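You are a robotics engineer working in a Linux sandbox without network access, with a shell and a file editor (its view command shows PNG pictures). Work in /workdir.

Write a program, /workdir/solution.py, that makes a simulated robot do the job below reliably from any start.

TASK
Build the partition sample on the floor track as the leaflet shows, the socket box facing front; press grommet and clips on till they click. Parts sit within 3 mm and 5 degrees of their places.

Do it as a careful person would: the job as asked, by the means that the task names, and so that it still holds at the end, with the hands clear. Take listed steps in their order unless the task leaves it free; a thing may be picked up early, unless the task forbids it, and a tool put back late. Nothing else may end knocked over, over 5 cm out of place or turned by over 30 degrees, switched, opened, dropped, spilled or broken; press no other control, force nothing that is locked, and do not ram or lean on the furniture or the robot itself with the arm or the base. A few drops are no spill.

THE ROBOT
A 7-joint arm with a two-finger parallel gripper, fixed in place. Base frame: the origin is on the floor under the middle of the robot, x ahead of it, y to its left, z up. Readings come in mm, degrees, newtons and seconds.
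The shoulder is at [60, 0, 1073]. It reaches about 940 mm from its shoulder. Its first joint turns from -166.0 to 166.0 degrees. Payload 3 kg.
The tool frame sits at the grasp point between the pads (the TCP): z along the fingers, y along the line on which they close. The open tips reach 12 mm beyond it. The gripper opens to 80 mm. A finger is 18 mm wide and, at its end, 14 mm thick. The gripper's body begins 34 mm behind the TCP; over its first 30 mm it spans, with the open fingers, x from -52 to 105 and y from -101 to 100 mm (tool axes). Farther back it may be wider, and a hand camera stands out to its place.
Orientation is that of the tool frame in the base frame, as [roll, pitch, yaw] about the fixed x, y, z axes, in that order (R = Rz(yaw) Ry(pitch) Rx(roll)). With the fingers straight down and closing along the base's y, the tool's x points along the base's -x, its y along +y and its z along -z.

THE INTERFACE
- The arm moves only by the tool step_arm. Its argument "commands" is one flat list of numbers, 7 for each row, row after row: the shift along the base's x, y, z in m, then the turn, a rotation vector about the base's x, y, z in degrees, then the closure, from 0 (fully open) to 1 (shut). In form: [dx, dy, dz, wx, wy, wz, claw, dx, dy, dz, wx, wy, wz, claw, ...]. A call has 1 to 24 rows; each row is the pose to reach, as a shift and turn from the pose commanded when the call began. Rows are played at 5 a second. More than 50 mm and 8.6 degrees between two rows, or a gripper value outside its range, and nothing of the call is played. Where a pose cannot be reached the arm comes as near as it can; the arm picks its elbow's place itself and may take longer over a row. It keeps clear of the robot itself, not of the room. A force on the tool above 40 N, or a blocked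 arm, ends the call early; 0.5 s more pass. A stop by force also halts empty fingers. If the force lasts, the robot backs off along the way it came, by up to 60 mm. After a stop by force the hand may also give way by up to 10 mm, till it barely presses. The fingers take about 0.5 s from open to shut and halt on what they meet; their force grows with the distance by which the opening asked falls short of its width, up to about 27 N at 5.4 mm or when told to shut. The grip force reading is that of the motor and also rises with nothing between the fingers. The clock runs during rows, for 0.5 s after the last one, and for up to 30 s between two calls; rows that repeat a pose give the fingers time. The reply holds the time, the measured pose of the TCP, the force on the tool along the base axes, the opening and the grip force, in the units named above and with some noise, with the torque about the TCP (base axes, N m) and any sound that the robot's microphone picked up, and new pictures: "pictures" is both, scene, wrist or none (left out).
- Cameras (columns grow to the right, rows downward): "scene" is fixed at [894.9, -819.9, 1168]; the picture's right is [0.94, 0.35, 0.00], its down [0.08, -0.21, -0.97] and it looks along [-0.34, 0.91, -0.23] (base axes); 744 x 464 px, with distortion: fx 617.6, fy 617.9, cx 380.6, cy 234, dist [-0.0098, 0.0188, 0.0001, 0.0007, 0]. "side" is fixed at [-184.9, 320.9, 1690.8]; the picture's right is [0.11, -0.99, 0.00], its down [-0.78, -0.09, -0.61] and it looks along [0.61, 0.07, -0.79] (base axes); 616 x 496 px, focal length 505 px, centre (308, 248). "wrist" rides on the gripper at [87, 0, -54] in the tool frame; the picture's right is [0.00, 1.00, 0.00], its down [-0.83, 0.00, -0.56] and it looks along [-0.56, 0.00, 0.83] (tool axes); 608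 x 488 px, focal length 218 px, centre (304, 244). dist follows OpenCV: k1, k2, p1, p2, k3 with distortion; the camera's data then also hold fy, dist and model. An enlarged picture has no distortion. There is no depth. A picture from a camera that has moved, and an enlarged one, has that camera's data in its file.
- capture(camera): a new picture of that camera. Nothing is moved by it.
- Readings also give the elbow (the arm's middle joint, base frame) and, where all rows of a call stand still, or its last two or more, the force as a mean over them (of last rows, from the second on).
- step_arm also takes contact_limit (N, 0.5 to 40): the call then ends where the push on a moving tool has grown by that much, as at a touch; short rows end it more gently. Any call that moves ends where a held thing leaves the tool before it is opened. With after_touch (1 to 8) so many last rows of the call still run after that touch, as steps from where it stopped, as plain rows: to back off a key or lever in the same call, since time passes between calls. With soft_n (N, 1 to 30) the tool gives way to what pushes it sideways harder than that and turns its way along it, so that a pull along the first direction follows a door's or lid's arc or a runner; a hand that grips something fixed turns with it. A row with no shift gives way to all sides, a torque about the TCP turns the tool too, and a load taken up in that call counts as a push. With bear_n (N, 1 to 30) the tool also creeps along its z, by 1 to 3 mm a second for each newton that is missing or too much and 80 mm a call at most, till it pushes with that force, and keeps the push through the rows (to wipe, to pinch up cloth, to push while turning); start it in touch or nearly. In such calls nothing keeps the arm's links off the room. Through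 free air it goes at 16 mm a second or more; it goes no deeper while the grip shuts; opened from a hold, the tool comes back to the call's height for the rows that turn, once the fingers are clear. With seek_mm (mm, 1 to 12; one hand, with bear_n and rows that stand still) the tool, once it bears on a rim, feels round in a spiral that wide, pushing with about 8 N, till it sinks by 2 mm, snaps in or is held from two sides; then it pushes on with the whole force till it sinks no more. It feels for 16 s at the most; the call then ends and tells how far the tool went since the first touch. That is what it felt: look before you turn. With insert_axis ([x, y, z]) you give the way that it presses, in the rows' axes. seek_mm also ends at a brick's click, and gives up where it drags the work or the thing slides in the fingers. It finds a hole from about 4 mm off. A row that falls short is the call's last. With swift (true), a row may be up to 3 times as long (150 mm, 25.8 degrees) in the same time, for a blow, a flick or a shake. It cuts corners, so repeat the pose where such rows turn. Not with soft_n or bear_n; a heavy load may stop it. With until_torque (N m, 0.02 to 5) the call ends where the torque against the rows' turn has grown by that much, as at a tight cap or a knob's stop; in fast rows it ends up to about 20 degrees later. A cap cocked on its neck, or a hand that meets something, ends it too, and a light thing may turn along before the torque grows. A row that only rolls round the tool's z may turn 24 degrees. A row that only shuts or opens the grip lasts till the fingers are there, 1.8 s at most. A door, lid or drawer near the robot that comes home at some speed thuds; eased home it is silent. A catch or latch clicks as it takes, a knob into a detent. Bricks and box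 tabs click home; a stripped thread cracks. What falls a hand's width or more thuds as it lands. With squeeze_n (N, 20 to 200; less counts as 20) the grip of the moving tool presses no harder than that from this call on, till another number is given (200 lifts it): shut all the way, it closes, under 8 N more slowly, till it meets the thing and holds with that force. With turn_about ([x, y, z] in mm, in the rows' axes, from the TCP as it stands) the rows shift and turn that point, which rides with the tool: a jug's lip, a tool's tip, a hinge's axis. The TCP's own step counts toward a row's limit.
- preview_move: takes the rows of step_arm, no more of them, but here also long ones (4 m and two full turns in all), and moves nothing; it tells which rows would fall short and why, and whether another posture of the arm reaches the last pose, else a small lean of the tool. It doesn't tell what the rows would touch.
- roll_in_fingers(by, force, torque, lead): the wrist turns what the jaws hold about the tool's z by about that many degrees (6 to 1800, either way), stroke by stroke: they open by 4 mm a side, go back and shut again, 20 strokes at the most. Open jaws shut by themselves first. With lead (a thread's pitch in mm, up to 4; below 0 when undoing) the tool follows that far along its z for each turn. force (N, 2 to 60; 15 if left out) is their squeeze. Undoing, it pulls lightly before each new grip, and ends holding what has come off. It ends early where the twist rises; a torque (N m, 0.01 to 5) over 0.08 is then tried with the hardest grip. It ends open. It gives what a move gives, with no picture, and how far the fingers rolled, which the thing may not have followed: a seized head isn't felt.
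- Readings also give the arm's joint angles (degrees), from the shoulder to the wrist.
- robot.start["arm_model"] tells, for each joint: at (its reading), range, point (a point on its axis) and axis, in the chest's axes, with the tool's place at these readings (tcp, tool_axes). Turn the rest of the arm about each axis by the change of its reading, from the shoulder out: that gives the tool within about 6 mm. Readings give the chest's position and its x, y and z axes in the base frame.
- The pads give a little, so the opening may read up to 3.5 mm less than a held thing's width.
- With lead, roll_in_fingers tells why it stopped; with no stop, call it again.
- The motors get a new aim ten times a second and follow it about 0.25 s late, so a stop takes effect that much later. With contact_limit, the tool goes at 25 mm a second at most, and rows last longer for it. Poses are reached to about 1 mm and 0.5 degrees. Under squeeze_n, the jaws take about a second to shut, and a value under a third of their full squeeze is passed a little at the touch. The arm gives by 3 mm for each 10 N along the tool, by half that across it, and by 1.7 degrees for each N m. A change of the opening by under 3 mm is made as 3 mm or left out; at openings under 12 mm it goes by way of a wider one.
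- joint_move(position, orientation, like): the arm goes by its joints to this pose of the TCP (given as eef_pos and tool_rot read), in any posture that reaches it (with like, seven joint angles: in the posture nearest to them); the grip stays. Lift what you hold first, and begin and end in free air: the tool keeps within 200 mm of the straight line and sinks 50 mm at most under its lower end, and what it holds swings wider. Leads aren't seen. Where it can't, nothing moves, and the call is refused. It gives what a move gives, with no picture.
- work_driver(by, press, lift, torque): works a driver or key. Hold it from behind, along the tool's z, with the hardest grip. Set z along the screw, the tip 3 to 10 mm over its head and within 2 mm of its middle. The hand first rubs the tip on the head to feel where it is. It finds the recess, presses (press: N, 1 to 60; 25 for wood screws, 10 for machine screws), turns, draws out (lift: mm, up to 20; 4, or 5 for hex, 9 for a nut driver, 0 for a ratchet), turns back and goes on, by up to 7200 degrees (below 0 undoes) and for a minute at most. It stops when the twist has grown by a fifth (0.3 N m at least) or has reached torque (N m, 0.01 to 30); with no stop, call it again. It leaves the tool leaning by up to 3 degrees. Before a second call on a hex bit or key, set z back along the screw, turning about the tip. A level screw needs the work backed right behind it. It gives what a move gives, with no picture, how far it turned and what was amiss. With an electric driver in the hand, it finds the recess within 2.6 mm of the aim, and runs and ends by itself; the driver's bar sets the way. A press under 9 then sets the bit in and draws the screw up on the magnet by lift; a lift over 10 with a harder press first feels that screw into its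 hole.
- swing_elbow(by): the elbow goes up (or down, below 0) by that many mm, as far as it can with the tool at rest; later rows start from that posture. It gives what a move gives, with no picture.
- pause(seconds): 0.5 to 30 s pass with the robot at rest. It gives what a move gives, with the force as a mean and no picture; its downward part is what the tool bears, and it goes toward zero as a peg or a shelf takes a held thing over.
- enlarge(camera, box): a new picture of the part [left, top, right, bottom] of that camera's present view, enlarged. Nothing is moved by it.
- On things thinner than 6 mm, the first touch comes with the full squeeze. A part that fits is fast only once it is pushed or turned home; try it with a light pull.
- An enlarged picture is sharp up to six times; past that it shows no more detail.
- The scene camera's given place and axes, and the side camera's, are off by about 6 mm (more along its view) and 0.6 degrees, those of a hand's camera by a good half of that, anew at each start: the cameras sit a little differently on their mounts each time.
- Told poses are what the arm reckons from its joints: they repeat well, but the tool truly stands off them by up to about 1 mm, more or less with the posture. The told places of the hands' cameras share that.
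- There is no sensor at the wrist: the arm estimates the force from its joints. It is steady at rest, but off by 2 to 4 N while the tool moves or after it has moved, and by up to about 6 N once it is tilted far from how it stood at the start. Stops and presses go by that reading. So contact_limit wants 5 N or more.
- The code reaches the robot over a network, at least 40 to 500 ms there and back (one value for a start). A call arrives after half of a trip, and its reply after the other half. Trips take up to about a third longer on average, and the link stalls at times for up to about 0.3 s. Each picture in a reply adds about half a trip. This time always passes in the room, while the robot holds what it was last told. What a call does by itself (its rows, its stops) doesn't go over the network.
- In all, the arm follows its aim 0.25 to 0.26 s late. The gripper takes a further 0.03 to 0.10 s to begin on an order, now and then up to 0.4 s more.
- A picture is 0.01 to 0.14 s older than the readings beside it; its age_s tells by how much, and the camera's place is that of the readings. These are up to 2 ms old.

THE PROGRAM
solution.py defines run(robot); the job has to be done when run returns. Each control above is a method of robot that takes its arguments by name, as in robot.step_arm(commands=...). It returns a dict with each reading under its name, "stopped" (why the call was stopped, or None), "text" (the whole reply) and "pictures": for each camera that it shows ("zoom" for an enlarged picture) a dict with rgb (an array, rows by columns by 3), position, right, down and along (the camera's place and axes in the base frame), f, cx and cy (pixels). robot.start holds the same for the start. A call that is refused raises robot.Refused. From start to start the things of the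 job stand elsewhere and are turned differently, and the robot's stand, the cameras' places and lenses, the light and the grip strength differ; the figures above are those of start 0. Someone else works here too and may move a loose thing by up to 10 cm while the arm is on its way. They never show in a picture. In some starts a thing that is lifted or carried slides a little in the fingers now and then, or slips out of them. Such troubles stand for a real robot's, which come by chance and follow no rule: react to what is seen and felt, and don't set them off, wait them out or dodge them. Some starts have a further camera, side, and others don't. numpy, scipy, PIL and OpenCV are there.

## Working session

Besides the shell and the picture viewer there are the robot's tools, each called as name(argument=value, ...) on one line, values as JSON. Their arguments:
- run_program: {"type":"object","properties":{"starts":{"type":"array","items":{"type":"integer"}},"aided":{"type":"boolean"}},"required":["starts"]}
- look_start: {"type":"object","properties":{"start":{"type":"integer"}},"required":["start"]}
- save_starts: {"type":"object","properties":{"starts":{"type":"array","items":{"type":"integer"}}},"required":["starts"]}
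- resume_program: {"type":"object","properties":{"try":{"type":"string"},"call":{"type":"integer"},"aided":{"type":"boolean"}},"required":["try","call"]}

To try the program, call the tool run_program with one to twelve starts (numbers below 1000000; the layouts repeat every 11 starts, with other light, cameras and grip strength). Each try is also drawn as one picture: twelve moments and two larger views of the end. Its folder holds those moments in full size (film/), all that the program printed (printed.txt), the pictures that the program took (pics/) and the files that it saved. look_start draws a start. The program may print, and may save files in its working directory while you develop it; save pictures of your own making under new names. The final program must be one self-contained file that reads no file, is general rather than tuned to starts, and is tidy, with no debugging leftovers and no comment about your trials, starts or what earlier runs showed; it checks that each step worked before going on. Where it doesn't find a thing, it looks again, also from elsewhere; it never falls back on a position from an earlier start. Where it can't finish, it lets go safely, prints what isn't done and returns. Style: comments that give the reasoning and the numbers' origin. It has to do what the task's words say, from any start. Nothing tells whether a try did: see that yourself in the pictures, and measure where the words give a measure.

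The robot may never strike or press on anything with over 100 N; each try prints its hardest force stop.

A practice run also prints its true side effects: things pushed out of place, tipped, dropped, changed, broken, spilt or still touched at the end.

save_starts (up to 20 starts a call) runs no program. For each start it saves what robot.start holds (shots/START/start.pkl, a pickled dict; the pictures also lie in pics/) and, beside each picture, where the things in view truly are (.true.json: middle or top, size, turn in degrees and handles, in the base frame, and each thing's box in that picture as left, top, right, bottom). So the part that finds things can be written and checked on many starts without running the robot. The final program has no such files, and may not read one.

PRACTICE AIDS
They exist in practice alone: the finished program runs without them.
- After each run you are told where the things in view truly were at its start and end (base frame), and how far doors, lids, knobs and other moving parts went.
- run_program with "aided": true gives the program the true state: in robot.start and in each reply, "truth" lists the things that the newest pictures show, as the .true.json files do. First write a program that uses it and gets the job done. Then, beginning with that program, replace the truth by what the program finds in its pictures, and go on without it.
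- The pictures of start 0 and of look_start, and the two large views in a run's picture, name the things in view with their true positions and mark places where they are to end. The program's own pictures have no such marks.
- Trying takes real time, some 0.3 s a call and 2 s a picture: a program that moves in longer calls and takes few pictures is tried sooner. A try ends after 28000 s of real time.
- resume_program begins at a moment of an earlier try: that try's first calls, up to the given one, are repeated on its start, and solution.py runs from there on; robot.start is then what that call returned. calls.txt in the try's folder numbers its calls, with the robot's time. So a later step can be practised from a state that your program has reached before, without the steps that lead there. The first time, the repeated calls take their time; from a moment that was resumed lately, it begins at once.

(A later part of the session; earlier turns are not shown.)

```bash
cd /workdir && cat src/e_tumble.py src/f_arm.py
```

```text
# ---------------------------------------------------------------------------
# Finding a part that has fallen and may lean on something, any way round. A swarm
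# of poses is scored on blurred pictures; the best breed as the pictures sharpen.
# ---------------------------------------------------------------------------

OUTLOOKS = unit(np.array([way for way in itertools.product(range(-2, 3), repeat=3) if np.abs(way).max() == 2]))
BREEDING = (10, 500, 10), (5, 150, 10), (2, 50, 8)        # the blur in pixels (about mm), the poses kept, the rounds


@functools.lru_cache(maxsize=None)
def sketches(shape):
    """From each outlook: 36 points on the edges that show, and a second point 1 mm along the edge from each."""
    found = []
    for eye in shape.middle + 400 * OUTLOOKS:
        local, along, _ = shape.edges(eye)
        seen = np.flatnonzero(shape.faces_eye(eye, local) & (np.abs((unit(local - eye) * along).sum(1)) < 0.95))
        seen = seen[np.linspace(0, len(seen) - 1, 36).astype(int)]
        found.append(np.vstack([local[seen], local[seen] + along[seen]]))
    return np.array(found, np.float32)


class Glimpse:
    """What a view shows of a kind of part: its colour, and the edges beside that colour."""

    def __init__(self, kind, view, things):
        self.shape, self.view = kind.shape, view
        colour = resemblance(hues(cv2.GaussianBlur(view.image, (0, 0), 1.5), view.mount), kind.colour).astype(np.float32)
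        gate = np.minimum(1, 0.1 + 2 * cv2.dilate(colour, np.ones((max(9, int(kind.shape.radius / 4)),) * 2)))
        # The hand, the leaflet's drawings and known parts of much the same colour would draw the swarm.
        alike = [t for t in things if isinstance(t, Part) and t.kind.colour and resemblance(np.array(t.kind.colour), kind.colour) > 0.3]
        for thing in alike + view.hand + [t for t in things if t.shape is LEAFLET.shape]:
            for solid in thing.shape.solids:
                pixels, depth = view.project(apply(thing.pose, solid))
                if depth.min() > 10:
                    outline = cv2.convexHull(pixels.round().astype(np.int32))
                    cv2.fillConvexPoly(colour, outline, 0)
                    cv2.polylines(gate, [outline], True, 0.1, 5)
                    if thing not in alike:
                        cv2.fillConvexPoly(gate, outline, 0.1)
        self.colour, self.edges = colour, streaks(view.image) * gate
        self.spread = self.filled = None

    def blur(self, reach):
        """Lets each edge count for about reach pixels round it, and for the next directions."""
        beside = np.maximum(np.roll(self.edges, 1, 0), np.roll(self.edges, -1, 0))
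        spread = np.maximum(self.edges, np.float32(np.exp(-1.5 / reach)) * beside)
        for layer, _ in itertools.product(spread, range(2 * reach)):
            np.maximum(layer, np.float32(np.exp(-1 / reach)) * cv2.dilate(layer, np.ones((3, 3))), out=layer)
        self.spread = np.pad(spread, ((0, 0), (1, 1), (1, 1)))
        self.filled = np.pad(cv2.GaussianBlur(self.colour, (0, 0), reach / 2), 1)

    def cells(self, pixels):
        """Rows and columns in a picture with a rim of one pixel, which stands for all that is outside."""
        return tuple(np.clip(pixels[..., 1 - k] + 1, 0, size + 1).astype(int) for k, size in enumerate(self.colour.shape))

    def score(self, poses):
        view, poses = self.view, (inv(self.view.camera) @ poses).astype(np.float32)
        eyes = -np.einsum('nij,ni->nj', poses[:, :3, :3], poses[:, :3, 3]) - self.shape.middle

        def pixels(local):
            seen = local @ poses[:, :3, :3].transpose(0, 2, 1) + poses[:, None, :3, 3]
            return np.float32(view.centre) + np.float32(view.f) * seen[..., :2] / np.maximum(seen[..., 2:], 1)

        points, ahead = np.split(pixels(sketches(self.shape)[(eyes @ OUTLOOKS.T).argmax(1)]), 2, axis=1)
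        ways = np.round(heading((ahead - points).T).T * DIRECTIONS / 180).astype(int) % DIRECTIONS
        inner = self.shape.inner[np.linspace(0, len(self.shape.inner) - 1, 16).astype(int)].astype(np.float32)
        return self.spread[(ways, *self.cells(points))].mean(1) + 0.3 * self.filled[self.cells(pixels(inner))].mean(1)


def swarm(kind, views, things, floor, half, last):
    """The poses at which a kind of part best matches the views: one swarm within half (mm) of
    floor's origin, and one that starts straight under the pose that the part had last."""
    shape, random = kind.shape, np.random.default_rng(0)
    glimpses = [Glimpse(kind, view, things) for view in views]

    def stir(poses, way, angle):
        """Random moves about the middle; none ends in the bench."""
        moves = np.tile(np.eye(4), (len(poses), 1, 1))
        size = random.uniform(0.2, 1, (len(poses), 1))
        moves[:, :3, :3] = Rotation.from_rotvec(random.normal(0, angle, (len(poses), 3)) * size, degrees=True).as_matrix()
        moves[:, :3, 3] = random.normal(0, way, (len(poses), 3)) * size
        poses = poses @ shift(*shape.middle) @ moves @ shift(*-shape.middle)
        poses[:, 2, 3] -= np.minimum(0, (poses[:, 2, :3] @ shape.corners.T).min(1) + poses[:, 2, 3] - floor[2, 3])
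        return poses

    def score(poses):
        return np.concatenate([sum(g.score(some) for g in glimpses) for some in np.array_split(poses, 1 + len(poses) // 2000)])

    def breed(poses, reach, count, rounds):
        scores = score(poses)
        poses, scores = poses[np.argsort(-scores)[:count]], np.sort(scores)[::-1][:count]
        for _ in range(rounds):
            young = stir(poses.repeat(3000 // count, 0), reach, np.degrees(1.3 * reach / shape.radius))
            marks = score(young).reshape(count, -1)
            better = marks.max(1) > scores
            poses[better] = young.reshape(count, -1, 4, 4)[better, marks.argmax(1)[better]]
            scores[better] = marks.max(1)[better]
        return poses[np.argsort(-scores)]

    # The first starts where the views agree on the part's colour and on edges.
    spots = apply(floor, block(range(-half, half, 8), range(-half, half, 8), range(8, 180, 8)))
    chance = np.ones(len(spots))
    for g in glimpses:
        pixels, depth = g.view.project(spots)
        sign = cv2.GaussianBlur(g.colour + g.edges.max(0), (0, 0), 0.25 * shape.radius * g.view.f / np.median(depth))
        chance *= np.pad(sign, 1, constant_values=2 * np.median(sign))[g.cells(pixels)] ** (6 / len(views))
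    poses = np.tile(np.eye(4), (30000, 1, 1))
    poses[:, :3, :3] = Rotation.random(len(poses), random).as_matrix()
    poses[:, :3, 3] = random.choice(spots, len(poses), p=chance / chance.sum())
    swarms = [stir(poses @ shift(*-shape.middle), 4, 1)]
    if last is not None:
        fallen = np.array([shift(z=z) @ last for z in np.linspace(floor[2, 3] - last[2, 3] - 30, 0, 100)])
        swarms.append(stir(fallen.repeat(100, 0), 25, 12))
    for stage in BREEDING:
        for g in glimpses:
            g.blur(stage[0])
        swarms = [breed(poses, *stage) for poses in swarms]
    return [pose for poses in swarms for pose in distinct(kind, poses)[:3]]


def distinct(kind, poses):
    """These poses but for those that are much like an earlier one, whichever way round."""
    found = []
    for pose in poses:
        ways = [pose @ way @ twin for way in kind.lookalikes for twin in kind.twins]
        if all(np.linalg.norm(apply(way - other, kind.shape.corners), axis=1).max() > 12 for way in ways for other in found):
            found.append(pose)
    return found


def lies_on(part, things, bench):
    """False for a part that would hang in the air, or be sunk in the bench or in something."""
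    return abs(min(lowest([part]) - bench, clearance([part], things, 6))) < 4.5


@functools.lru_cache(maxsize=None)
def jogs(shape):
    """Moves of up to 18 mm that keep some edges in place: along an axis, or about an edge of the shape's box."""
    moves, size = [], shape.high - shape.low
    for axis, way in itertools.product(np.eye(3), np.linspace(-18, 18, 25)):
        moves.append(shift(*way * axis))
        for corner in block(*zip(shape.low, shape.high)):
            if corner @ axis == shape.low @ axis:
                moves.append(shift(*corner) @ twist(np.r_[0, 0, 0, way * axis / max(40, max(size * (1 - axis)))]) @ shift(*-corner))
    return np.array(moves)


def fit_freely(part, views, others, bench):
    """Fits a part that may lie any way. It picks which way round, and says by how much, as turn_right_way does."""
    def refine(option):
        fit([(option, shift(*part.shape.middle), (4, 4, 4, 5, 5, 5))], views, others, (3, 2, 1.2, 0.7, 0.4))
        return option

    refine(part)
    for _ in range(3):           # some of its edges may have settled on a neighbour's
        search(part, np.eye(4), jogs(part.shape), views, others, 20, 1.2)
    options = [refine(Part(part.kind, part.pose @ way)) for way in part.kind.lookalikes]
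    share, count, _ = np.array([agreement(option, views, others, 0.7) for option in options]).T
    merits = (share - DOUBTFUL) * count / np.sqrt(count.max() + 1) + [2 * lies_on(option, others, bench) for option in options]
    if part.kind is BOX:
        merits += [np.clip(lugs_show(option, views, others), -1.5, 1.5) for option in options]
    if part.kind is PINK:        # the same every way, so its top is the higher edge
        merits = np.array([1000 * option.pose[2, 2] for option in options])
    part.pose = options[merits.argmax()].pose
    return np.inf if part.kind is PINK or len(merits) == 1 else merits.max() - np.sort(merits)[-2]


def square_up(part, views, others, bench):
    """A part that nearly rests on the bench does so exactly. A round one's spin can't be seen, and is chosen."""
    if part.kind in ROUND:
        part.pose = part.pose @ turn('z', heading(part.pose[2, :2]))
    for rest in part.kind.lies:
        tilt = np.cross(part.pose[:3, :3] @ rest[2, :3], (0, 0, 1))
        if part.pose[2, :3] @ rest[2, :3] > 0.99 and np.linalg.norm(tilt) * part.shape.radius < 2 and lowest([part]) < bench + 2:
            part.pose = moved(part.pose, level_axes(part), twist(np.r_[0, 0, 0, tilt]))
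            part.pose = shift(z=bench - lowest([part])) @ part.pose
            seat(part, views, others, 2)


def credence(part, views, things):
    """As worth. A fallen part may have pushed a known thing aside, so cutting through one only counts against it."""
    return worth(part, views, things) * is_new(part, things) * (3 + has_room(part, things)) / 4


def hunt_fallen(kind, rests, views, things, floor, half, last):
    """Parts of a kind, at rest or in any other pose, that the views seem to show, the surest first."""
    poses = [part.pose for part in hunt(kind, rests, views, things, floor, (half, half))]
    parts = [Part(kind, pose) for pose in distinct(kind, poses + swarm(kind, views, things, floor, half, last))]
    for part in parts:
        fit_freely(part, views, things, floor[2, 3])
    scores = [credence(part, views, things) for part in parts]
    trace('fallen', kind.name, [(round(score, 2), round(clearance([part], things, 6)), round(lowest([part]) - floor[2, 3]), part.middle.round()) for part, score in zip(parts, scores)])  # DEV
    poses = [parts[i].pose for i in np.argsort(scores)[::-1] if scores[i] > DOUBTFUL]
    return [Part(kind, pose) for pose in distinct(kind, poses)]


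# ---------------------------------------------------------------------------
# The arm: its geometry, and the calls that move it.
# ---------------------------------------------------------------------------


def pointing_down(yaw, lean=0.0):
    """A tool whose camera looks toward yaw; lean above 0 lifts the camera and steepens its view."""
    return turn('z', yaw) @ np.diag([-1.0, 1, -1, 1]) @ turn('y', lean)


class Chain:
    """The joints as the robot describes them; all methods work on many postures at once."""

    def __init__(self, start):
        model = start['arm_model']
        chest = shift(*start['chest position'])
        chest[:3, :3] = np.array(start['chest axes']).T
        self.at = np.array(model['at'])
        self.points = apply(chest, model['point'])
        self.axes = unit(np.array(model['axis']) @ chest[:3, :3].T)
        self.tool = shift(*model['tcp'])
        self.tool[:3, :3] = Rotation.from_matrix(np.array(model['tool_axes']).T).as_matrix()
        self.tool = chest @ self.tool
        self.shoulder = self.points[0]
        # The robot picks its own elbow, so leave it room at every stop and count on plain postures only: the elbow
        # up, short of the stretched arm (fourth joint at 27), and the wrist not flipped over (sixth joint at 0).
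        self.low, self.high = (np.array(model['range']) + (9, -9)).T
        self.low[2:6], self.high[[2, 4]] = (-30, 36, -90, 10), (30, 90)
        wrist = apply(inv(self.tool), self.points[4])
        self.wrist_aside, self.wrist_back = np.hypot(*wrist[:2]), -wrist[2]
        self.span = np.linalg.norm(self.forward(self.low[None])[1][0, 4] - self.shoulder)

    def may_reach(self, poses):
        """A quick test that sorts out tool poses whose wrist lies beyond the stretched arm."""
        to = self.shoulder - poses[:, :3, 3] + self.wrist_back * poses[:, :3, 2]
        along = (to * poses[:, :3, 2]).sum(1)
        return np.hypot(np.linalg.norm(np.cross(to, poses[:, :3, 2]), axis=1) - self.wrist_aside, along) < self.span

    def forward(self, joints):
        """The tool's poses, and the joints' points and axes."""
        n = len(joints)
        pose = np.tile(np.eye(4), (n, 1, 1))
        points, axes = np.zeros((n, 7, 3)), np.zeros((n, 7, 3))
        for i, angle in enumerate(np.radians(joints - self.at).T):
            points[:, i] = pose[:, :3, :3] @ self.points[i] + pose[:, :3, 3]
            axes[:, i] = pose[:, :3, :3] @ self.axes[i]
            cross = np.cross(np.eye(3), self.axes[i])
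            step = np.tile(np.eye(4), (n, 1, 1))
            step[:, :3, :3] += np.sin(angle)[:, None, None] * cross + (1 - np.cos(angle))[:, None, None] * (cross @ cross)
            step[:, :3, 3] = self.points[i] - step[:, :3, :3] @ self.points[i]
            pose = pose @ step
        return pose @ self.tool, points, axes

    def solve(self, goals, near=None, leeway=0.0):
        """Postures with the elbow up for these tool poses, and which of them are reached.
        leeway: how many degrees of the room at the stops may be used."""
        goals, low, high = np.array(goals), self.low - leeway, self.high + leeway
        if near is None:
            wrist = goals[:, :3, 3] - 200 * goals[:, :3, 2] - self.shoulder
            azimuth = heading(wrist.T)
            roll = (azimuth - heading(goals[:, :3, 1].T) + 90 + 225) % 360 - 225
            joints = np.tile([0.0, 15, 0, 105, 0, 60, 0], (len(goals), 1))
            joints[:, 0], joints[:, 6] = azimuth, roll
        else:
            joints = np.array(np.broadcast_to(near, (len(goals), 7)), float)
        for step in range(45):
            joints = np.clip(joints, low, high)
            poses, points, axes = self.forward(joints)
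            # A radian of turn counts like 300 mm of way.
            error = np.c_[goals[:, :3, 3] - poses[:, :3, 3], 300 * Rotation.from_matrix(
                goals[:, :3, :3] @ poses[:, :3, :3].transpose(0, 2, 1)).as_rotvec()]
            slopes = np.concatenate([np.cross(axes, poses[:, None, :3, 3] - points), 300 * axes], 2)
            ease = np.zeros_like(joints)
            if step < 30:
                ease[:, 2] = -0.3 * joints[:, 2]
                ease += 0.3 * (np.clip(joints, self.low + 15, self.high - 15) - joints)
            ease = np.radians(ease)
            rest = error - np.einsum('nj,njk->nk', ease, slopes)
            share = np.linalg.solve(slopes.transpose(0, 2, 1) @ slopes + 100 * np.eye(6), rest[..., None])
            change = np.degrees(ease + (slopes @ share)[..., 0])
            joints = joints + change / np.maximum(1, np.abs(change).max(1, keepdims=True) / 25)
        return np.clip(joints, low, high), np.linalg.norm(error, axis=1) < 1

    def strain(self, joints):
        """0 for an easy posture, about 1 for each joint at its stop."""
        room = np.minimum(joints - self.low, self.high - joints)
        return (np.clip(1 - room / 25, 0, 1) ** 2).sum(-1) + (joints[..., 4] / 120) ** 2

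    def forearm(self, joints):
        """Middles of balls of 58 mm that hold the forearm. It bows out to the side toward the wrist."""
        _, points, axes = self.forward(np.atleast_2d(joints))
        return np.stack([points[:, 4] + share * (points[:, 3] - points[:, 4]) + side * axes[:, 5]
                         for share in (0, 0.15, 0.3, 0.5, 0.75) for side in (-75, 0, 75)], 1)


class Arm:
    """Moves are given from the measured pose, so a call that stopped short leaves no error behind."""

    def __init__(self, robot):
        self.robot = robot
        self.chain = Chain(robot.start)
        self.mount = Mount()
        self.opening = 80.0
        self.clicks = 0
        self.note(robot.start)
        self.lens = robot.start['pictures']['wrist']
        self.seat = inv(self.pose) @ camera_of(self.lens)

    def note(self, reply):
        self.pose = shift(*reply['eef_pos'])
        self.pose[:3, :3] = Rotation.from_euler('xyz', reply['tool_rot'], degrees=True).as_matrix()
        self.joints = np.array(reply['joint angles'])
        self.width, self.squeeze = reply['width'], reply['grasp_force']
        self.force, self.torque = np.array(reply['wrist_force']), np.array(reply['ft_torque'])
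        self.stopped = reply['stopped']
        self.text = reply['text']
        self.time = reply.get('time_s')  # DEV
        self.clicks += any(word in str(reply.get('heard')) for word in ('snap', 'click'))
        trace('reply', {k: v for k, v in reply.items() if k not in KNOWN and v})  # DEV
        return reply

    def follow(self, poses, **options):
        """Plays these tool poses as rows; False if the robot stopped on the way."""
        poses = list(poses)
        if poses and (np.array(apart(self.pose, poses[0])) > (45, 8)).any():
            poses[:1] = straight(self.pose, poses[0], 10)
        while poses:
            rows, start = [], self.pose
            for pose in poses[:24]:
                rows += list((pose[:3, 3] - start[:3, 3]) / 1000)
                rows += list(Rotation.from_matrix(pose[:3, :3] @ start[:3, :3].T).as_rotvec(degrees=True))
                rows.append(1 - self.opening / 80)
            poses = poses[24:]
            self.note(self.robot.step_arm(commands=[float(v) for v in rows], **options))
            if self.stopped or 'out of reach' in self.text:
                return False
        return True

    def line(self, goal, step=25.0, **options):
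        """Goes straight to a pose, by step mm a row."""
        return self.follow(straight(self.pose, goal, step), **options)

    def feel(self, goal, step=4.0, limit=8.0):
        """Goes straight to a pose unless it touches something. The force reading wanders by 4 N."""
        return self.line(goal, step, contact_limit=limit)

    def lift_elbow(self):
        """The robot lets its elbow sink sideways as the wrist turns, which costs reach."""
        if abs(self.joints[2]) > 25:
            self.note(self.robot.swing_elbow(by=200))

    def settle(self, goal, within=0.2):
        """Takes out the last half millimetre that a move leaves."""
        for _ in range(3):
            way, angle = apart(self.pose, goal)
            if (way < within and angle < 0.15) or not self.line(goal):
                break

    def grip(self, opening):
        self.opening = float(np.clip(opening, 0, 80))
        self.follow([self.pose] * 3)

    def rest(self):
        """Lets the arm come to rest and returns the mean force on it."""
        self.note(self.robot.pause(seconds=0.5))
        return self.force

    def imagine(self, tool, width=None):
        """The view that the hand camera would have from a tool pose, without a picture."""
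        camera = tool @ self.seat
        picture = dict(self.lens, position=camera[:3, 3], right=camera[:3, 0], down=camera[:3, 1], along=camera[:3, 2])
        return View(picture, self.mount, tool, self.width if width is None else width)

    def photo(self, points=None):
        """A picture by the hand camera, enlarged to these points or else whole."""
        rows, columns = self.lens['rgb'].shape[:2]
        size = np.array([columns, rows])
        low, span = np.zeros(2), size
        if points is not None:
            pixels = np.clip(self.imagine(self.pose).project(points)[0], 0, size)
            # Enlarging is sharp up to six times; the margin covers the camera's seat.
            span = size * np.clip(((np.ptp(pixels, axis=0) + 14) / size).max(), 1 / 6, 1)
            low = np.clip((pixels.min(0) + pixels.max(0) - span) / 2, 0, size - span)
        reply = self.robot.enlarge(camera='wrist', box=[int(v) for v in np.r_[low, low + span]])
        view = View(reply['pictures']['zoom'], self.mount, self.pose, self.width)
        keep(view, reply)  # DEV
        return view
```

```bash
cd /workdir && cat src/g_moves.py src/g_survey.py
```

```text
# ---------------------------------------------------------------------------
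# Moving about the bench without touching anything.
# ---------------------------------------------------------------------------

BENCH = 740.0            # a workbench's usual height; it is measured with the floor track
LEEWAY = 5.0             # degrees by which a move may come nearer to the joints' stops than a plan
# The robot's own column, and the mast on the back corner of its stand.
STAND = Thing(Shape([drum(105, (740, 1170), 60, 0), drum(30, (740, 1800), -165, 170)]), np.eye(4))


class Trouble(Exception):
    """A step that didn't work out; the job looks again and goes on from what it sees.
    weight: how much of the patience it uses up."""

    def __init__(self, text, weight=1):
        super().__init__(text)
        self.weight = weight


class Mover:
    """Knows what stands on the bench and takes the hand, and what it holds, round it."""

    def __init__(self, robot):
        self.arm = Arm(robot)
        self.chain = self.arm.chain
        self.bench = BENCH
        self.tallest = LEAFLET.shape.high[2] + 15        # how high a thing may stand of which nothing is known
        self.fixtures = []       # the floor track, the leaflet, the rack and the holder
        self.parts = []
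        self.held = None

    def things(self, but=()):
        return [t for t in self.fixtures + self.parts if t is not self.held and t not in but]

    def moving(self, tool):
        """The hand and its load with the tool at this pose."""
        return hand_at(tool, self.arm.width) + ([Thing(self.held.shape, tool @ self.held.pose)] if self.held else [])

    def arm_room(self, joints, things):
        """The gap between the forearm and these things or the bench."""
        balls = self.chain.forearm(joints).reshape(-1, 3)
        gaps = [t.shape.gap(apply(inv(t.pose), balls)).min() for t in things]
        return min(gaps + [balls[:, 2].min() - self.bench]) - 58

    def room(self, poses, joints, enough=25.0):
        """The smallest gap along a way. Loose things may have been moved since they were
        seen, so all that moves should also stay over the tallest of them."""
        things = self.things()
        least = min(enough, self.arm_room(joints, things))
        for pose in poses:
            moving = self.moving(pose)
            least = min(clearance(moving, things + [STAND], least), max(lowest(moving) - self.bench - self.tallest + 15, 8))
        return least

    def sweep(self, start, end, joints, end_joints):
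        """Tool poses along which the joints turn evenly; that way the wrist unwinds as it must."""
        poses = self.chain.forward(np.linspace(joints, end_joints, 100))[0]
        # Rows of 32 mm or 7 degrees at most, shorter at both ends so that the load isn't jerked.
        steps = [max(way / 32, angle / 7, 1e-6) for way, angle in map(apart, poses[:-1], poses[1:])]
        done = np.r_[0, np.cumsum(steps)]
        n = int(done[-1]) + 3
        pace = np.minimum(1, np.minimum(np.arange(1, n + 1), np.arange(n, 0, -1)) / 3)
        shares = np.interp(np.cumsum(pace) / pace.sum() * done[-1], done, np.linspace(0, 1, 100))
        joints = joints + np.outer(shares, end_joints - joints)
        # The model is a millimetre off; blend that out so that both ends are exact.
        first, last = inv(poses[0]) @ start, inv(poses[-1]) @ end
        poses = self.chain.forward(joints)[0]
        return [pose @ between(first, last, share) for pose, share in zip(poses, shares)], joints

    def ascent(self, pose, height, near=None, step=20.0):
        """The way from a pose up till all that moves is this high over the bench, and the posture at its
        top. It leads straight up as far as the arm can; then it veers, turns or rights the tool as needed."""
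        inward, place = unit((self.chain.shoulder - pose[:3, 3]) * (1, 1, 0)), shift(*pose[:3, 3])
        upright = place @ pointing_down(heading(pose[:3, 1]) - 90)
        turns = [pose, between(pose, upright, 0.5), upright] + [place @ turn('z', a) @ inv(place) @ pose for a in both(25)]
        turns = [shift(z=max(0, self.bench + height - lowest(self.moving(turned)))) @ turned for turned in turns]
        tops = [shift(*inward * way) @ turned for turned in turns for way in (0, 15, 30, 60, 120, 200, -40)]
        knees = [between(pose, tops[0], share) for share in np.linspace(1, 0, 8)]
        joints, reached = self.chain.solve(tops + knees, near, LEEWAY)
        for i in np.flatnonzero(reached[:len(tops)]):
            knee = knees[np.argmax(np.r_[reached[len(tops):-1], True])]
            return [pose] + straight(pose, knee, step) + straight(knee, tops[i], step), joints[i]
        return None

    def way(self, goal, joints, height):
        """Up to a height, across, and down: the room that it leaves and its three legs."""
        arm = self.arm
        start = self.ascent(arm.pose, height, arm.joints) if height else ([arm.pose], arm.joints)
        end = self.ascent(goal, height, joints) if height else ([goal], joints)
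        if not start or not end:
            return -1, None
        up, down = start[0][1:], end[0][-2::-1]
        across, postures = self.sweep(start[0][-1], end[0][-1], start[1], end[1])
        things = self.things() + [STAND]
        if any(clearance(self.moving(pose), things, 2) < 0 for pose in up + down[:-1]):
            return -1, None
        return self.room(across, postures), (up, across, down)

    def travel(self, goal):
        """Takes the tool to a pose in free air by the lowest way that is clear. Where the
        robot can't follow that way, it goes on by another one."""
        arm = self.arm
        joints, reached = self.chain.solve([goal], leeway=LEEWAY)
        heights = [0, 165, 195, 230, 290, 370] if reached[0] else []
        for _ in range(3):
            best = -1, None, None
            for height in heights:
                room, legs = self.way(goal, joints[0], height)
                if room > best[0] + 2:
                    best = room, legs, height
                if room >= 24:
                    break
            if best[0] < 3:
                break
            up, across, down = best[1]
            heights.remove(best[2])
            if arm.follow(up + across):
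                arm.lift_elbow()
                if down or apart(arm.pose, goal)[0] > 1.5:
                    arm.follow(down or [goal])
            trace('travel', len(up), len(across), len(down), 'room %.0f' % best[0], arm.joints)  # DEV
            if arm.stopped:
                raise Trouble('the arm was stopped on its way')
            if max(apart(arm.pose, goal)) < 4:
                return
        raise Trouble('there is no way to a pose')

    def rise(self, height):
        """Goes up till all that moves is this high over the bench, or as far as the arm can."""
        arm = self.arm
        way = self.bench + height - lowest(self.moving(arm.pose))
        if way > 1:
            up = self.ascent(arm.pose, height, arm.joints, 12)
            arm.follow(up[0][1:] if up else straight(arm.pose, shift(z=way) @ arm.pose, 12))

    def facing(self, target, yaw, lean, distance):
        """The tool pose that has target 14 degrees above the picture's middle, well clear of the fingers."""
        pose = pointing_down(yaw, lean)
        return shift(*target - apply(pose @ self.arm.seat, distance * unit(np.array([0, -0.25, 1])))) @ pose

    def turn_to(self, target, yaw, lean, distance):
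        """Brings the camera to face target, as near to this yaw and lean as is easy; False if it can't."""
        tries = np.array(list(itertools.product(range(-180, 180, 15), range(-30, 41, 10), (1, 1.3))))
        poses = [self.facing(target, yaw + turned, leant, distance * farther) for turned, leant, farther in tries]
        joints, reached = self.chain.solve(poses)
        cost = np.abs(tries[:, 0]) / 45 + np.abs(tries[:, 1] - lean) / 12 + 4 * tries[:, 2] + self.chain.strain(joints)
        good = (i for i in np.argsort(cost) if reached[i] and self.room([poses[i]], joints[i]) >= 24)
        for i in itertools.islice(good, 0, 12, 4):
            with contextlib.suppress(Trouble):
                self.travel(poses[i])
                self.arm.rest()
                return True
        return False


# ---------------------------------------------------------------------------
# Looking over the bench, at first and whenever something isn't where it was.
# ---------------------------------------------------------------------------

FIELD = 660.0, 350.0     # how far along and across the floor track parts are looked for: the whole bench
# How the kit comes laid out, the plainest parts first. Any other way of lying is tried after these.
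LAID_OUT = {GREEN: shift(z=SHELF), PINK: shift(z=SHELF), HEAD: np.eye(4), WOOL: np.eye(4), BOX: np.eye(4),
            CONDUIT: shift(z=SHELF), STUD: np.eye(4), CLIP: CLIP.resting(turn('y', 90)), GROMMET: np.eye(4)}
SIDES = 0, 70, -70, 140  # from where to look at a thing in turn, in degrees from the way that the arm reaches


def outline(*things, margin=8.0):
    """Points that a picture of these things has to take in."""
    return np.vstack([apply(t.pose, block(*zip(t.shape.low - margin, t.shape.high + margin))) for t in things])


class Surveyor(Mover):

    def __init__(self, robot):
        super().__init__(robot)
        self.base = self.home = None     # the floor track, and its pose as first measured
        self.built = {}                  # the parts that are in, by the name of their place
        self.lost = []                   # the kinds of the parts that are missing, and where they were last
        self.trodden = None              # corners of the rectangle in which things have stood, in the track's frame

    def loose(self):
        return [part for part in self.parts if part is not self.held and part not in self.built.values()]

    def look(self, target, points, sides):
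        """Pictures of these points. Each side is a turn from the way that the arm reaches, a lean and a distance."""
        outward = heading(target - self.chain.shoulder)
        return [self.arm.photo(points) for turned, lean, distance in sides
                if self.turn_to(target, outward + turned, lean, distance)]

    def far_side(self):
        """Across the floor track, away from the robot."""
        floor = self.floor()
        return floor[:3, 1] * np.sign(floor[:3, 1] @ (floor[:3, 3] - self.chain.shoulder))

    def sweep_bench(self, turned=0.0):
        """Pictures in a zigzag along the bench, so that each spot is seen from several places."""
        views, floor, back = [], self.floor(), self.far_side()
        for k, along in enumerate(np.linspace(-430, 430, 6)):
            target = apply(floor, (along, 0, PLATE)) + 60 * (-1) ** k * back
            if self.turn_to(target, heading(back) + turned * (-1) ** k, (20, 0)[k % 2], 440):
                views.append(self.arm.photo(apply(floor, block((along - 200, along + 200), both(240), (0, 120)))))
        return views

    def floor(self):
        return self.base.pose @ shift(z=-PLATE)

    def find_track(self):
        """The fixed camera is aimed at the work, so the search begins on its axis."""
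        scene = camera_of(self.arm.robot.start['pictures']['scene'])
        aim = scene[:3, 3] + scene[:3, 2] * (BENCH + 110 - scene[2, 3]) / scene[2, 2] - self.chain.shoulder
        for swing, reach in [(0, np.clip(np.hypot(*aim[:2]), 400, 700))] + [(a, 520) for a in (25, -25, 60, -60, 100, -100)]:
            spot = shift(*self.chain.shoulder[:2], BENCH) @ turn('z', heading(aim) + swing) @ shift(reach)
            views = self.look(spot[:3, 3], None, [(0, 0, 480)])
            for base in hunt(BASE, [shift(z=PLATE)], views, [], spot, (450, 450)):
                if worth(base, views, []) > 0.55:
                    return base, views
        raise Trouble('the floor track was not found')

    def find_leaflet(self, views):
        """It is the tallest thing on the bench, so the hand stays high till it is found. Its plain outline
        is easily matched by chance; the real one scores 0.8. The search begins behind the floor track."""
        for along, across in ((0, 300), (-400, 300), (400, 300), (-550, 0), (550, 0)):
            target = apply(self.floor(), (along, 0, 140)) + across * self.far_side()
            views += self.look(target, None, [(30, -20, 480), (-30, -20, 480)])
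            for sheet in hunt(LEAFLET, [np.eye(4)], views, self.fixtures, self.floor(), (FIELD[0], FIELD[1] + 100), 3):
                if worth(sheet, views, self.fixtures) > 0.68:
                    self.fixtures.append(sheet)
                    self.tallest = SHELF + GREEN.shape.high[2]
                    return

    def survey(self):
        """Finds the floor track, the leaflet and all the parts, and calibrates the hand camera; returns its views."""
        arm = self.arm
        arm.opening = 0.0                # shut fingers hide the least
        self.base, views = self.find_track()
        self.fixtures.append(self.base)
        views += self.sweep_bench()
        arm.mount.tint = np.median(np.vstack([view.image[::8, ::8].reshape(-1, 3) for view in views]), axis=0)
        calibrate(self.base, views, [], arm.mount)
        self.find_leaflet(views)
        # Views from all round, near and far, tell the camera's shift from its turn.
        views += self.look(self.base.pose[:3, 3], outline(self.base), [
            (0, -20, 330), (-90, 35, 260), (-90, -20, 420), (90, -20, 330), (90, 35, 420), (0, 30, 260)])
        calibrate(self.base, views, self.fixtures, arm.mount)
        turn_to_front(self.base, views, self.fixtures)
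        self.home, self.bench = self.base.pose, self.floor()[2, 3]
        trace('calibrated', self.home[:3, 3], heading(self.home[:3, 0]), six(twist(arm.mount.six)), agreement(self.base, views))  # DEV
        for sheet in self.things([self.base]):
            seat(sheet, views, self.fixtures, 12)
            self.fixtures.append(Thing(PROP, sheet.pose))
        for kind, rest in LAID_OUT.items():
            wanted = sum(place.kind is kind for place in PLACES)
            missing = wanted - self.gather(kind, wanted, rest, views)
            self.lost += [(kind, None)] * missing
        feet = [thing for thing in self.things() if thing.shape not in (GREEN.shape, PINK.shape)]
        feet = np.vstack([apply(inv(self.home) @ thing.pose, thing.shape.corners)[:, :2] for thing in feet])
        self.trodden = feet.min(0), feet.max(0)
        return views

    def gather(self, kind, wanted, rest, views):
        """Takes up to wanted parts that the views show into the list of known things; returns how many."""
        count = 0
        for part in hunt(kind, [rest], views, self.things(), self.floor(), FIELD, wanted):
            if count < wanted and self.inspect(part, views):
                count += 1
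                self.note(part, views)
        return count

    def look_closer(self, part, turned):
        return self.look(part.middle, outline(part, margin=20), [(turned, -5, 270)])

    def inspect(self, part, views):
        """Looks closer, from side after side, till it is clear that a part is there and which way round."""
        others, close = self.things(), []
        for turned in SIDES + (None,):
            lead = turn_right_way(part, views + close, others)
            score = worth(part, close or views, others)
            trace('inspect', part.kind.name, '%.2f lead %.1f' % (score, lead), [v.number for v in close])  # DEV
            if score > SURE and lead > 2 or turned is None or len(close) > 1 and lead > 2:
                return score > DOUBTFUL + 0.05
            close += self.look_closer(part, turned)
            seat(part, views + close, others)

    def examine(self, part, views):
        """The same for a part that may lie any way; returns its credence."""
        others, close = self.things(), []
        for turned in SIDES:
            close += self.look_closer(part, turned)
            if len(close) > 1 and (fit_freely(part, views + close, others, self.bench) > 2
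                                   or credence(part, close, others) < DOUBTFUL):
                break
        square_up(part, views + close, others, self.bench)
        trace('examine', part.kind.name, '%.2f' % credence(part, close or views, others), apply(inv(self.home), part.middle), 'up', part.pose[2, :3], 'low %.1f' % (lowest([part]) - self.bench), [v.number for v in close])  # DEV
        return credence(part, close or views, others)

    def on_shelf(self, part):
        return part.pose[2, 2] > 0.995 and abs(part.pose[2, 3] - self.bench - SHELF) < 3

    def note(self, part, views):
        """Adds a part to the known things, and the rack or the holder that it stands in."""
        self.parts.append(part)
        trace('found', part.kind.name, part.middle, heading(part.pose[:3, 0]), part.pose[2, :3])  # DEV
        if part.kind is CONDUIT and self.on_shelf(part):
            spot = shift(*part.middle[:2], self.bench)
            self.fixtures += hunt(HOLDER, [np.eye(4)], views, self.fixtures, spot, (6, 6))[:1]
        if part.kind in BOARDS and self.on_shelf(part) and not any(t.shape is RACK.shape for t in self.fixtures):
            racks = [Part(RACK, part.pose @ inv(slot)) for slot in SLOTS]
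            self.fixtures.append(max(racks, key=lambda rack: agreement(rack, views, self.things(), 1.5).share))
        if part.kind is PINK and part.pose[:3, 0] @ self.home[:3, 0] < 0:
            part.pose = part.pose @ HALF_Z       # it looks the same both ways; leave it as it stands

    def forget(self, part):
        """The part no longer counts as built in."""
        self.built = {name: other for name, other in self.built.items() if other is not part}

    def lose(self, part):
        self.lost.append((part.kind, self.arm.pose @ part.pose if part.held else part.pose))
        self.parts.remove(part)
        self.forget(part)
        if part is self.held:
            self.held = None

    def review(self, views):
        """Checks that the loose parts in these views still stand where they did; False if one doesn't."""
        others, still = self.things(), True
        for part in self.loose():
            seen = agreement(part, views, others, 1.0)
            if seen.count > max(40, 0.5 * seen.offered, 0.2 * len(part.shape.marks)) and seen.share < DOUBTFUL:
                seat(part, views, others, 6)
                trace('review', part.kind.name, seen, worth(part, views, others), [v.number for v in views])  # DEV
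                if worth(part, views, others) < DOUBTFUL + 0.05:
                    self.lose(part)
                    still = False
        return still

    def seek(self, kind, last):
        """Looks for a part under the pose that it had last, and then tile by tile over the bench.
        A doubtful match is only taken if there is no better one anywhere."""
        tiles = [apply(self.floor(), (along, 0, 0)) + across * self.far_side() for along in (0, -400, 400) for across in (-110, 190)]
        if last is not None:
            under = np.r_[apply(last, kind.shape.middle)[:2], self.bench]
            tiles = [under] + sorted(tiles, key=lambda tile: np.linalg.norm(tile - under))
        rests = [kind.resting(rest) for rest in kind.rests] + [LAID_OUT[kind]] * (kind in (GREEN, PINK, CONDUIT))
        best, found = DOUBTFUL + 0.05, None
        for tile in tiles:
            sides = [(turned, lean, 400) for turned, lean in ((0, 20), (60, -5), (-60, -5), (150, 0))]
            views = self.look(tile, tile + drum(220, (0, 150)), sides)
            for part in hunt_fallen(kind, rests, views, self.things(), shift(*tile), 230, last)[:2] if views else ():
                score = self.examine(part, views) if best < SURE else 0
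                if score > best:
                    best, found = score, (part, views)
            if best > SURE:
                break
        if not found:
            raise Trouble('the %s was not found' % kind.name, 4)
        self.note(*found)
        self.review(found[1])            # only now, as the part may hide others
        return found[0]
```

```bash
cd /workdir && cat src/h_grasp.py
```

```text
# ---------------------------------------------------------------------------
# Choosing a grasp that suits both where a part is and where it is to go.
# ---------------------------------------------------------------------------

SPARE = 16.0             # the fingers come down this much wider than the part
LET_GO = 7.0             # and open by this much to let go of it
STAND_OFF = 14.0         # the last look at a part is taken with the fingertips this far from it
# The hand's underside for a part between the fingers: from x, to x, and its z, with 3 mm to spare.
UNDERSIDE = (-24, 24, -31), (-56, -22, -39), (71, 116, -45), (-49, 49, -105)

Grasps = collections.namedtuple('Grasps', 'pose width depth touch size cost')
Plan = collections.namedtuple('Plan', 'cost grasp width depth goal number')
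Detour = collections.namedtuple('Detour', 'cost plan lies')
AWKWARD = 18.0           # a little over the cost of a quarter turn, with the hand at 45 degrees at both ends


def pinch_grasps(shape, pinch, axes):
    """Slides the pads over a pinch's faces, from every direction."""
    cell = max(0.75, np.sqrt(np.ptp(pinch.xs) * np.ptp(pinch.zs)) / 45)
    xs, zs = (np.linspace(*span, 2 * int(np.ptp(span) / cell) + 1)[1::2] for span in (pinch.xs, pinch.zs))
    face = block(xs, [0], zs)
    cell_area = np.ptp(pinch.xs) * np.ptp(pinch.zs) / len(face)
    for lean, flip in itertools.product(range(0, 360, 10 if pinch.round else 5), (0, 180)):
        tool = pointing_down(flip, lean)
        seen, body = apply(inv(tool), face), apply(inv(axes @ tool), shape.skeleton)
        beside = body[(np.abs(body[:, 1]) > pinch.width / 2 + 1) & (np.abs(body[:, 1]) < pinch.width / 2 + 34)]
        low, high = seen[:, 0].min(), seen[:, 0].max()
        # A round part touches along a line, so a pad's corner can hold it.
        for x in np.linspace(low - 2, high + 2, 9) if pinch.round else np.linspace(low, high, 27)[1:-1]:
            strip = seen[np.abs(seen[:, 0] - x) < 9]
            deepest = min([beside[np.abs(beside[:, 0] - x) < 11.2, 2].min(initial=np.inf) - 14]
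                          + [body[(body[:, 0] > x + a) & (body[:, 0] < x + b), 2].min(initial=np.inf) - z
                             for a, b, z in UNDERSIDE])
            for depth in (5,) * pinch.round + (7, 9.5, 12, 16, 22):
                z = strip[:, 2].min() - cell / 2 + depth - 12
                under = strip[np.abs(strip[:, 2] - z - 3) < 9]
                if z > deepest or len(under) * cell_area < (30 if pinch.round else 45):
                    continue
                touch = under.mean(0)
                size = np.linalg.norm(under - touch, axis=1).mean()
                # Prefer much of the pad in touch, about its middle, and a reserve for sliding.
                cost = (pinch.cost + 120 / (len(under) * cell_area) + 8 / depth
                        + ((touch[0] - x) / 4) ** 2 + ((touch[2] - z - 3) / 7) ** 2)
                yield axes @ tool @ shift(x, 0, z), pinch.width, depth, apply(axes @ tool, touch), size, cost


@functools.lru_cache(maxsize=None)
def grasps_of(kind):
    """All the ways to pinch a kind of part, in its own frame."""
    found = [grasp for pinch in kind.pinches for spin in (range(0, 180, 15) if pinch.round and kind is BOX else [0])
             for grasp in pinch_grasps(kind.shape, pinch, turn('z', spin) @ pinch.axes)]
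    return Grasps(*map(np.array, zip(*found)))


def fouls(kind, grasp, width):
    """True if the open fingers would meet the part itself, say the bridge beside a clip's leg."""
    return any(clearance([Thing(fingers(round(width + wider)), grasp)], [Thing(kind.shape, np.eye(4))], 2) < 1.5
               for wider in (LET_GO, SPARE))


# A few points on the hand's underside, and on a fingertip whose pad lies at y = 0.
PROBES = np.vstack([PALM.skeleton, CAMERA.skeleton])
PROBES = PROBES[np.unique((PROBES / 22).round(), axis=0, return_index=True)[1]]
PROBES = PROBES[PROBES[:, 2] > -130]
TIP = block(both(9), (0, 14), [12])


class Relief:
    """The heights of things on a 3 mm grid: a rough test of very many poses of the hand at once."""

    def __init__(self, things, bench):
        corners = [apply(thing.pose, thing.shape.corners) for thing in things]
        self.low = np.vstack(corners).min(0)[:2] - 9
        self.heights = np.zeros(self.cells(np.vstack(corners)).max(0) + 4)
        for thing, points in zip(things, corners):
            (left, near), (right, far) = self.cells(points).min(0), self.cells(points).max(0) + 1
            grid = block(self.low[0] + 3 * np.arange(left, right), self.low[1] + 3 * np.arange(near, far), [bench])
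            back, sky = inv(thing.pose), 1e6
            share = thing.shape.cut(apply(back, (*thing.middle[:2], bench + sky)), apply(back, grid), 0.5)
            patch = self.heights[left:right, near:far]
            np.maximum(patch, (bench + sky * (1 - np.minimum(share, 2))).reshape(patch.shape), out=patch)

    def cells(self, points):
        return np.round((points[..., :2] - self.low) / 3).astype(int)

    def clear(self, tools, openings):
        tips = [(TIP + openings[:, None, None] * (0, 0.5, 0)) * (1, side, 1) for side in both(1)]
        points = np.concatenate(tips + [np.broadcast_to(PROBES, (len(tools),) + PROBES.shape)], axis=1)
        points = points @ tools[:, :3, :3].transpose(0, 2, 1) + tools[:, None, :3, 3]
        cells = np.clip(self.cells(points), 0, np.array(self.heights.shape) - 1)
        return (points[..., 2] > self.heights[cells[..., 0], cells[..., 1]]).all(1)


class Planner(Surveyor):

    def __init__(self, robot):
        super().__init__(robot)
        self.shunned = []        # tool poses at which something went wrong, and what it costs to try there again

    def awkwardness(self, kind, grasps, pose):
        """For each grasp, how bad it is with the part at this pose; inf if the hand would meet the bench."""
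        up = pose[2] @ grasps.pose                  # the tool's axes' heights, and its own
        tilt = np.degrees(np.arccos(np.clip(-up[:, 2], -1, 1)))
        body = (up[:, :3] @ np.vstack([PALM.corners, CAMERA.corners]).T).min(1)
        tips = 12 * up[:, 2] - 9 * np.abs(up[:, 0]) - (grasps.width / 2 + SPARE / 2 + 14) * np.abs(up[:, 1])
        spare = up[:, 3] - self.bench + np.minimum(body - 1.5, tips)
        lever = np.linalg.norm(np.cross(grasps.touch - kind.shape.middle, pose[2, :3]), axis=1)
        cost = (tilt / 25) ** 2 + 0.2 * kind.heft * lever / grasps.size + np.maximum(0, 4 - spare) / 4
        return np.where((tilt < 62) & (spare > 1.5), cost, np.inf)

    def rated(self, kind, grasps, poses, wider, relief):
        """The awkwardness of every grasp at each of these poses; inf where it is plainly out of reach or blocked."""
        known, costs = {}, np.full((len(poses), len(grasps.pose)), np.inf)
        for row, pose in zip(costs, poses):
            key = pose[2].round(2).tobytes()
            if key not in known:
                known[key] = self.awkwardness(kind, grasps, pose)
            some = np.flatnonzero(known[key] < np.inf)
            some = some[self.chain.may_reach(pose @ grasps.pose[some])]
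            some = some[relief.clear(pose @ grasps.pose[some], np.minimum(80, grasps.width[some] + wider))]
            row[some] = known[key][some]
        return costs

    def best_tool(self, tools, costs, width, depth, rise, things, margin=1.0):
        """Of these tool poses, the one that the hand can best come to, leave, and rise from
        by rise mm, with margin mm to spare: its cost and its number."""
        tried = np.flatnonzero(costs < np.inf)
        best = np.inf, None
        if not len(tried):
            return best
        backs = tools[tried] @ shift(z=-depth - STAND_OFF)
        joints, reached = self.chain.solve(np.vstack([tools[tried], shift(z=rise) @ tools[tried], backs]))
        joints = joints.reshape(3, -1, 7)
        costs = np.where(reached.reshape(3, -1).all(0), costs[tried] + 0.27 * self.chain.strain(joints).sum(0), np.inf)
        for failed, penalty in self.shunned:
            offs = np.array([np.hypot(*apart(failed, tool)) for tool in tools[tried]])
            costs[offs < 35] += penalty * np.exp(-(offs[offs < 35] / 20) ** 2)
        for n in np.argsort(costs):
            if costs[n] + 0.3 >= best[0]:
                break
            tool, back = tools[tried[n]], backs[n]
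            ways = [tool, between(tool, back, 0.5)] + [shift(z=z) @ back for z in (0, 30, 60, 90)]
            least = min(10.0, self.arm_room(joints[:, n], things) - 10)
            for pose in ways + [shift(z=z) @ tool for z in range(20, int(rise), 20)]:
                least = clearance(hand_at(pose, width), things + [STAND], least) if least >= margin else least
            if least >= margin:
                best = min(best, (costs[n] + 3 / (least - margin + 1), tried[n]), key=lambda option: option[0])
        return best

    def plan(self, part, things, goals, entry=10.0):
        """The best grasp for bringing part, among things, to one of the goals from entry mm above it."""
        kind, grasps, relief = part.kind, grasps_of(part.kind), Relief(things, self.bench)
        starts, goals = part.pose @ np.array(kind.twins), np.array(goals)
        taking = self.rated(kind, grasps, starts, SPARE, relief)
        some = taking.min(0) < np.inf
        grasps, taking = Grasps(*(field[some] for field in grasps)), taking[:, some]
        putting = 1.5 * self.rated(kind, grasps, goals, LET_GO, relief)
        bound = grasps.cost + taking.min(0) + putting.min(0) + 0.6
        # Grasps from one direction and near each other mostly fare alike, so each family sends three at a time.
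        sent, queue, best = collections.Counter(), [], None
        for i in np.argsort(bound)[:np.isfinite(bound).sum()]:
            family = np.r_[grasps.pose[i, :3, :3].ravel() * 20, grasps.pose[i, :3, 3] / 25].round().astype(int).tobytes()
            queue.append((sent[family] // 3, bound[i], i))
            sent[family] += 1
        queue = (i for _, _, i in sorted(queue) if not fouls(kind, grasps.pose[i], grasps.width[i]))
        for tries, i in enumerate(queue):
            if tries >= 250 or best and (tries >= 40 or bound[i] >= best.cost):
                break
            pose, width, depth = grasps.pose[i], grasps.width[i], grasps.depth[i]
            take, s = self.best_tool(starts @ pose, taking[:, i], min(80, width + SPARE), depth, 35, things)
            if s is not None:
                put, g = self.best_tool(goals @ pose, putting[:, i], width + LET_GO, depth, entry + 30, things)
                if grasps.cost[i] + take + put < (best.cost if best else np.inf):
                    twin = kind.twins[s]
                    best = Plan(grasps.cost[i] + take + put, twin @ pose, width, depth, goals[g] @ inv(twin), g)
        return best

    def spots(self, kind, rest, things):
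        """Places on the bench where a part so turned has room, the roomiest and handiest first: poses
        on the bench's top. The bench runs along the floor track and lies under all that has stood on it."""
        floor, (low, high) = self.floor(), self.trodden
        grid = block(np.arange(low[0] + 40, high[0] - 40, 20), np.arange(low[1] + 40, high[1] - 40, 20), [0])
        points = apply(floor, grid + (0, 0, 10))
        room = np.min([t.shape.gap(apply(inv(t.pose), points)) for t in things], axis=0)
        worth = np.minimum(room, 190) - 0.3 * np.abs(np.linalg.norm((points - self.chain.shoulder)[:, :2], axis=1) - 540)
        found, places = [], []
        for i in np.argsort(-worth):
            if len(found) < 3 and room[i] > 30 and all(np.linalg.norm(grid[i] - other) > 90 for other in found):
                found.append(grid[i])
        for spot, yaw in itertools.product(found, range(0, 360, 30)):
            lying = shift(*spot) @ turn('z', yaw) @ kind.resting(rest)
            inner = apply(lying, kind.shape.core.corners)[:, :2]
            if (inner > low).all() and (inner < high).all() and clearance([Thing(kind.shape, floor @ lying)], things, 12) >= 12:
                places.append(floor @ shift(*spot) @ turn('z', yaw))
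        return places

    def free_poses(self, kind, rests, things):
        return [place @ kind.resting(rest) for rest in rests for place in self.spots(kind, rest, things)]

    def stages(self, kind, goals):
        """The ways in which a part can lie on the bench: how many carries each is from the goals, the
        turn, and the turns from which it can be let go. A clip rocks onto its legs from a lean of
        25 degrees (its middle of mass is 24 mm over feet 22 mm long), so 12 are safe."""
        leans = [np.eye(4)] + [turn(axis, a) for axis in 'xy' for a in both(12) if kind in (CLIP, GROMMET)]
        left = [(rest, [lean @ rest for lean in leans]) for rest in kind.lies] + kind.perches
        grasps, found = grasps_of(kind), []
        useful = np.any([(goal @ grasps.pose)[:, 2, 2] < -np.cos(np.radians(35)) for goal in goals], axis=0)
        for carries in (1, 2, 3):
            next_to = [stage for stage in left
                       if (useful & (self.awkwardness(kind, grasps, self.floor() @ kind.resting(stage[0])) < np.inf)).any()]
            left = [stage for stage in left if not any(stage is other for other in next_to)]
            for rest, releases in next_to:
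                found.append((carries, rest, releases))
                for release in releases:
                    useful = useful | (self.awkwardness(kind, grasps, self.floor() @ kind.resting(release)) < np.inf)
        return found

    def moves(self, part, things, goals, most=3, avoid=()):
        """Ways to set a part down on a free spot, first those that leave it the fewest carries (most at the most)
        from the goals: that number, the plan, and the part as it will lie."""
        kind = part.kind
        for carries, rest, releases in self.stages(kind, goals):
            places = self.spots(kind, rest, things + list(avoid)) if carries <= most else []
            for _ in range(4):
                stops = [place @ kind.resting(release) for place in places for release in releases]
                plan = stops and self.plan(part, things, stops)
                if not plan:
                    break
                place = places[plan.number // len(releases)]
                yield carries, plan, Part(kind, place @ kind.resting(rest) @ inv(stops[plan.number]) @ plan.goal)
                places = [other for other in places if apart(place, other)[1] > 35]

    def detour(self, part, things, goals, entry, most):
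        """The first carry of a way that sets part down, so many times at most, and takes it anew."""
        best = None
        for carries, plan, there in self.moves(part, things, goals, most):
            after = self.plan(there, things, goals, entry) if carries == 1 else self.detour(there, things, goals, entry, carries - 1)
            if after and (not best or max(plan.cost, after.cost) < best.cost):
                best = Detour(max(plan.cost, after.cost), plan, there.pose)
                if after.cost < AWKWARD:
                    break
        return best
```

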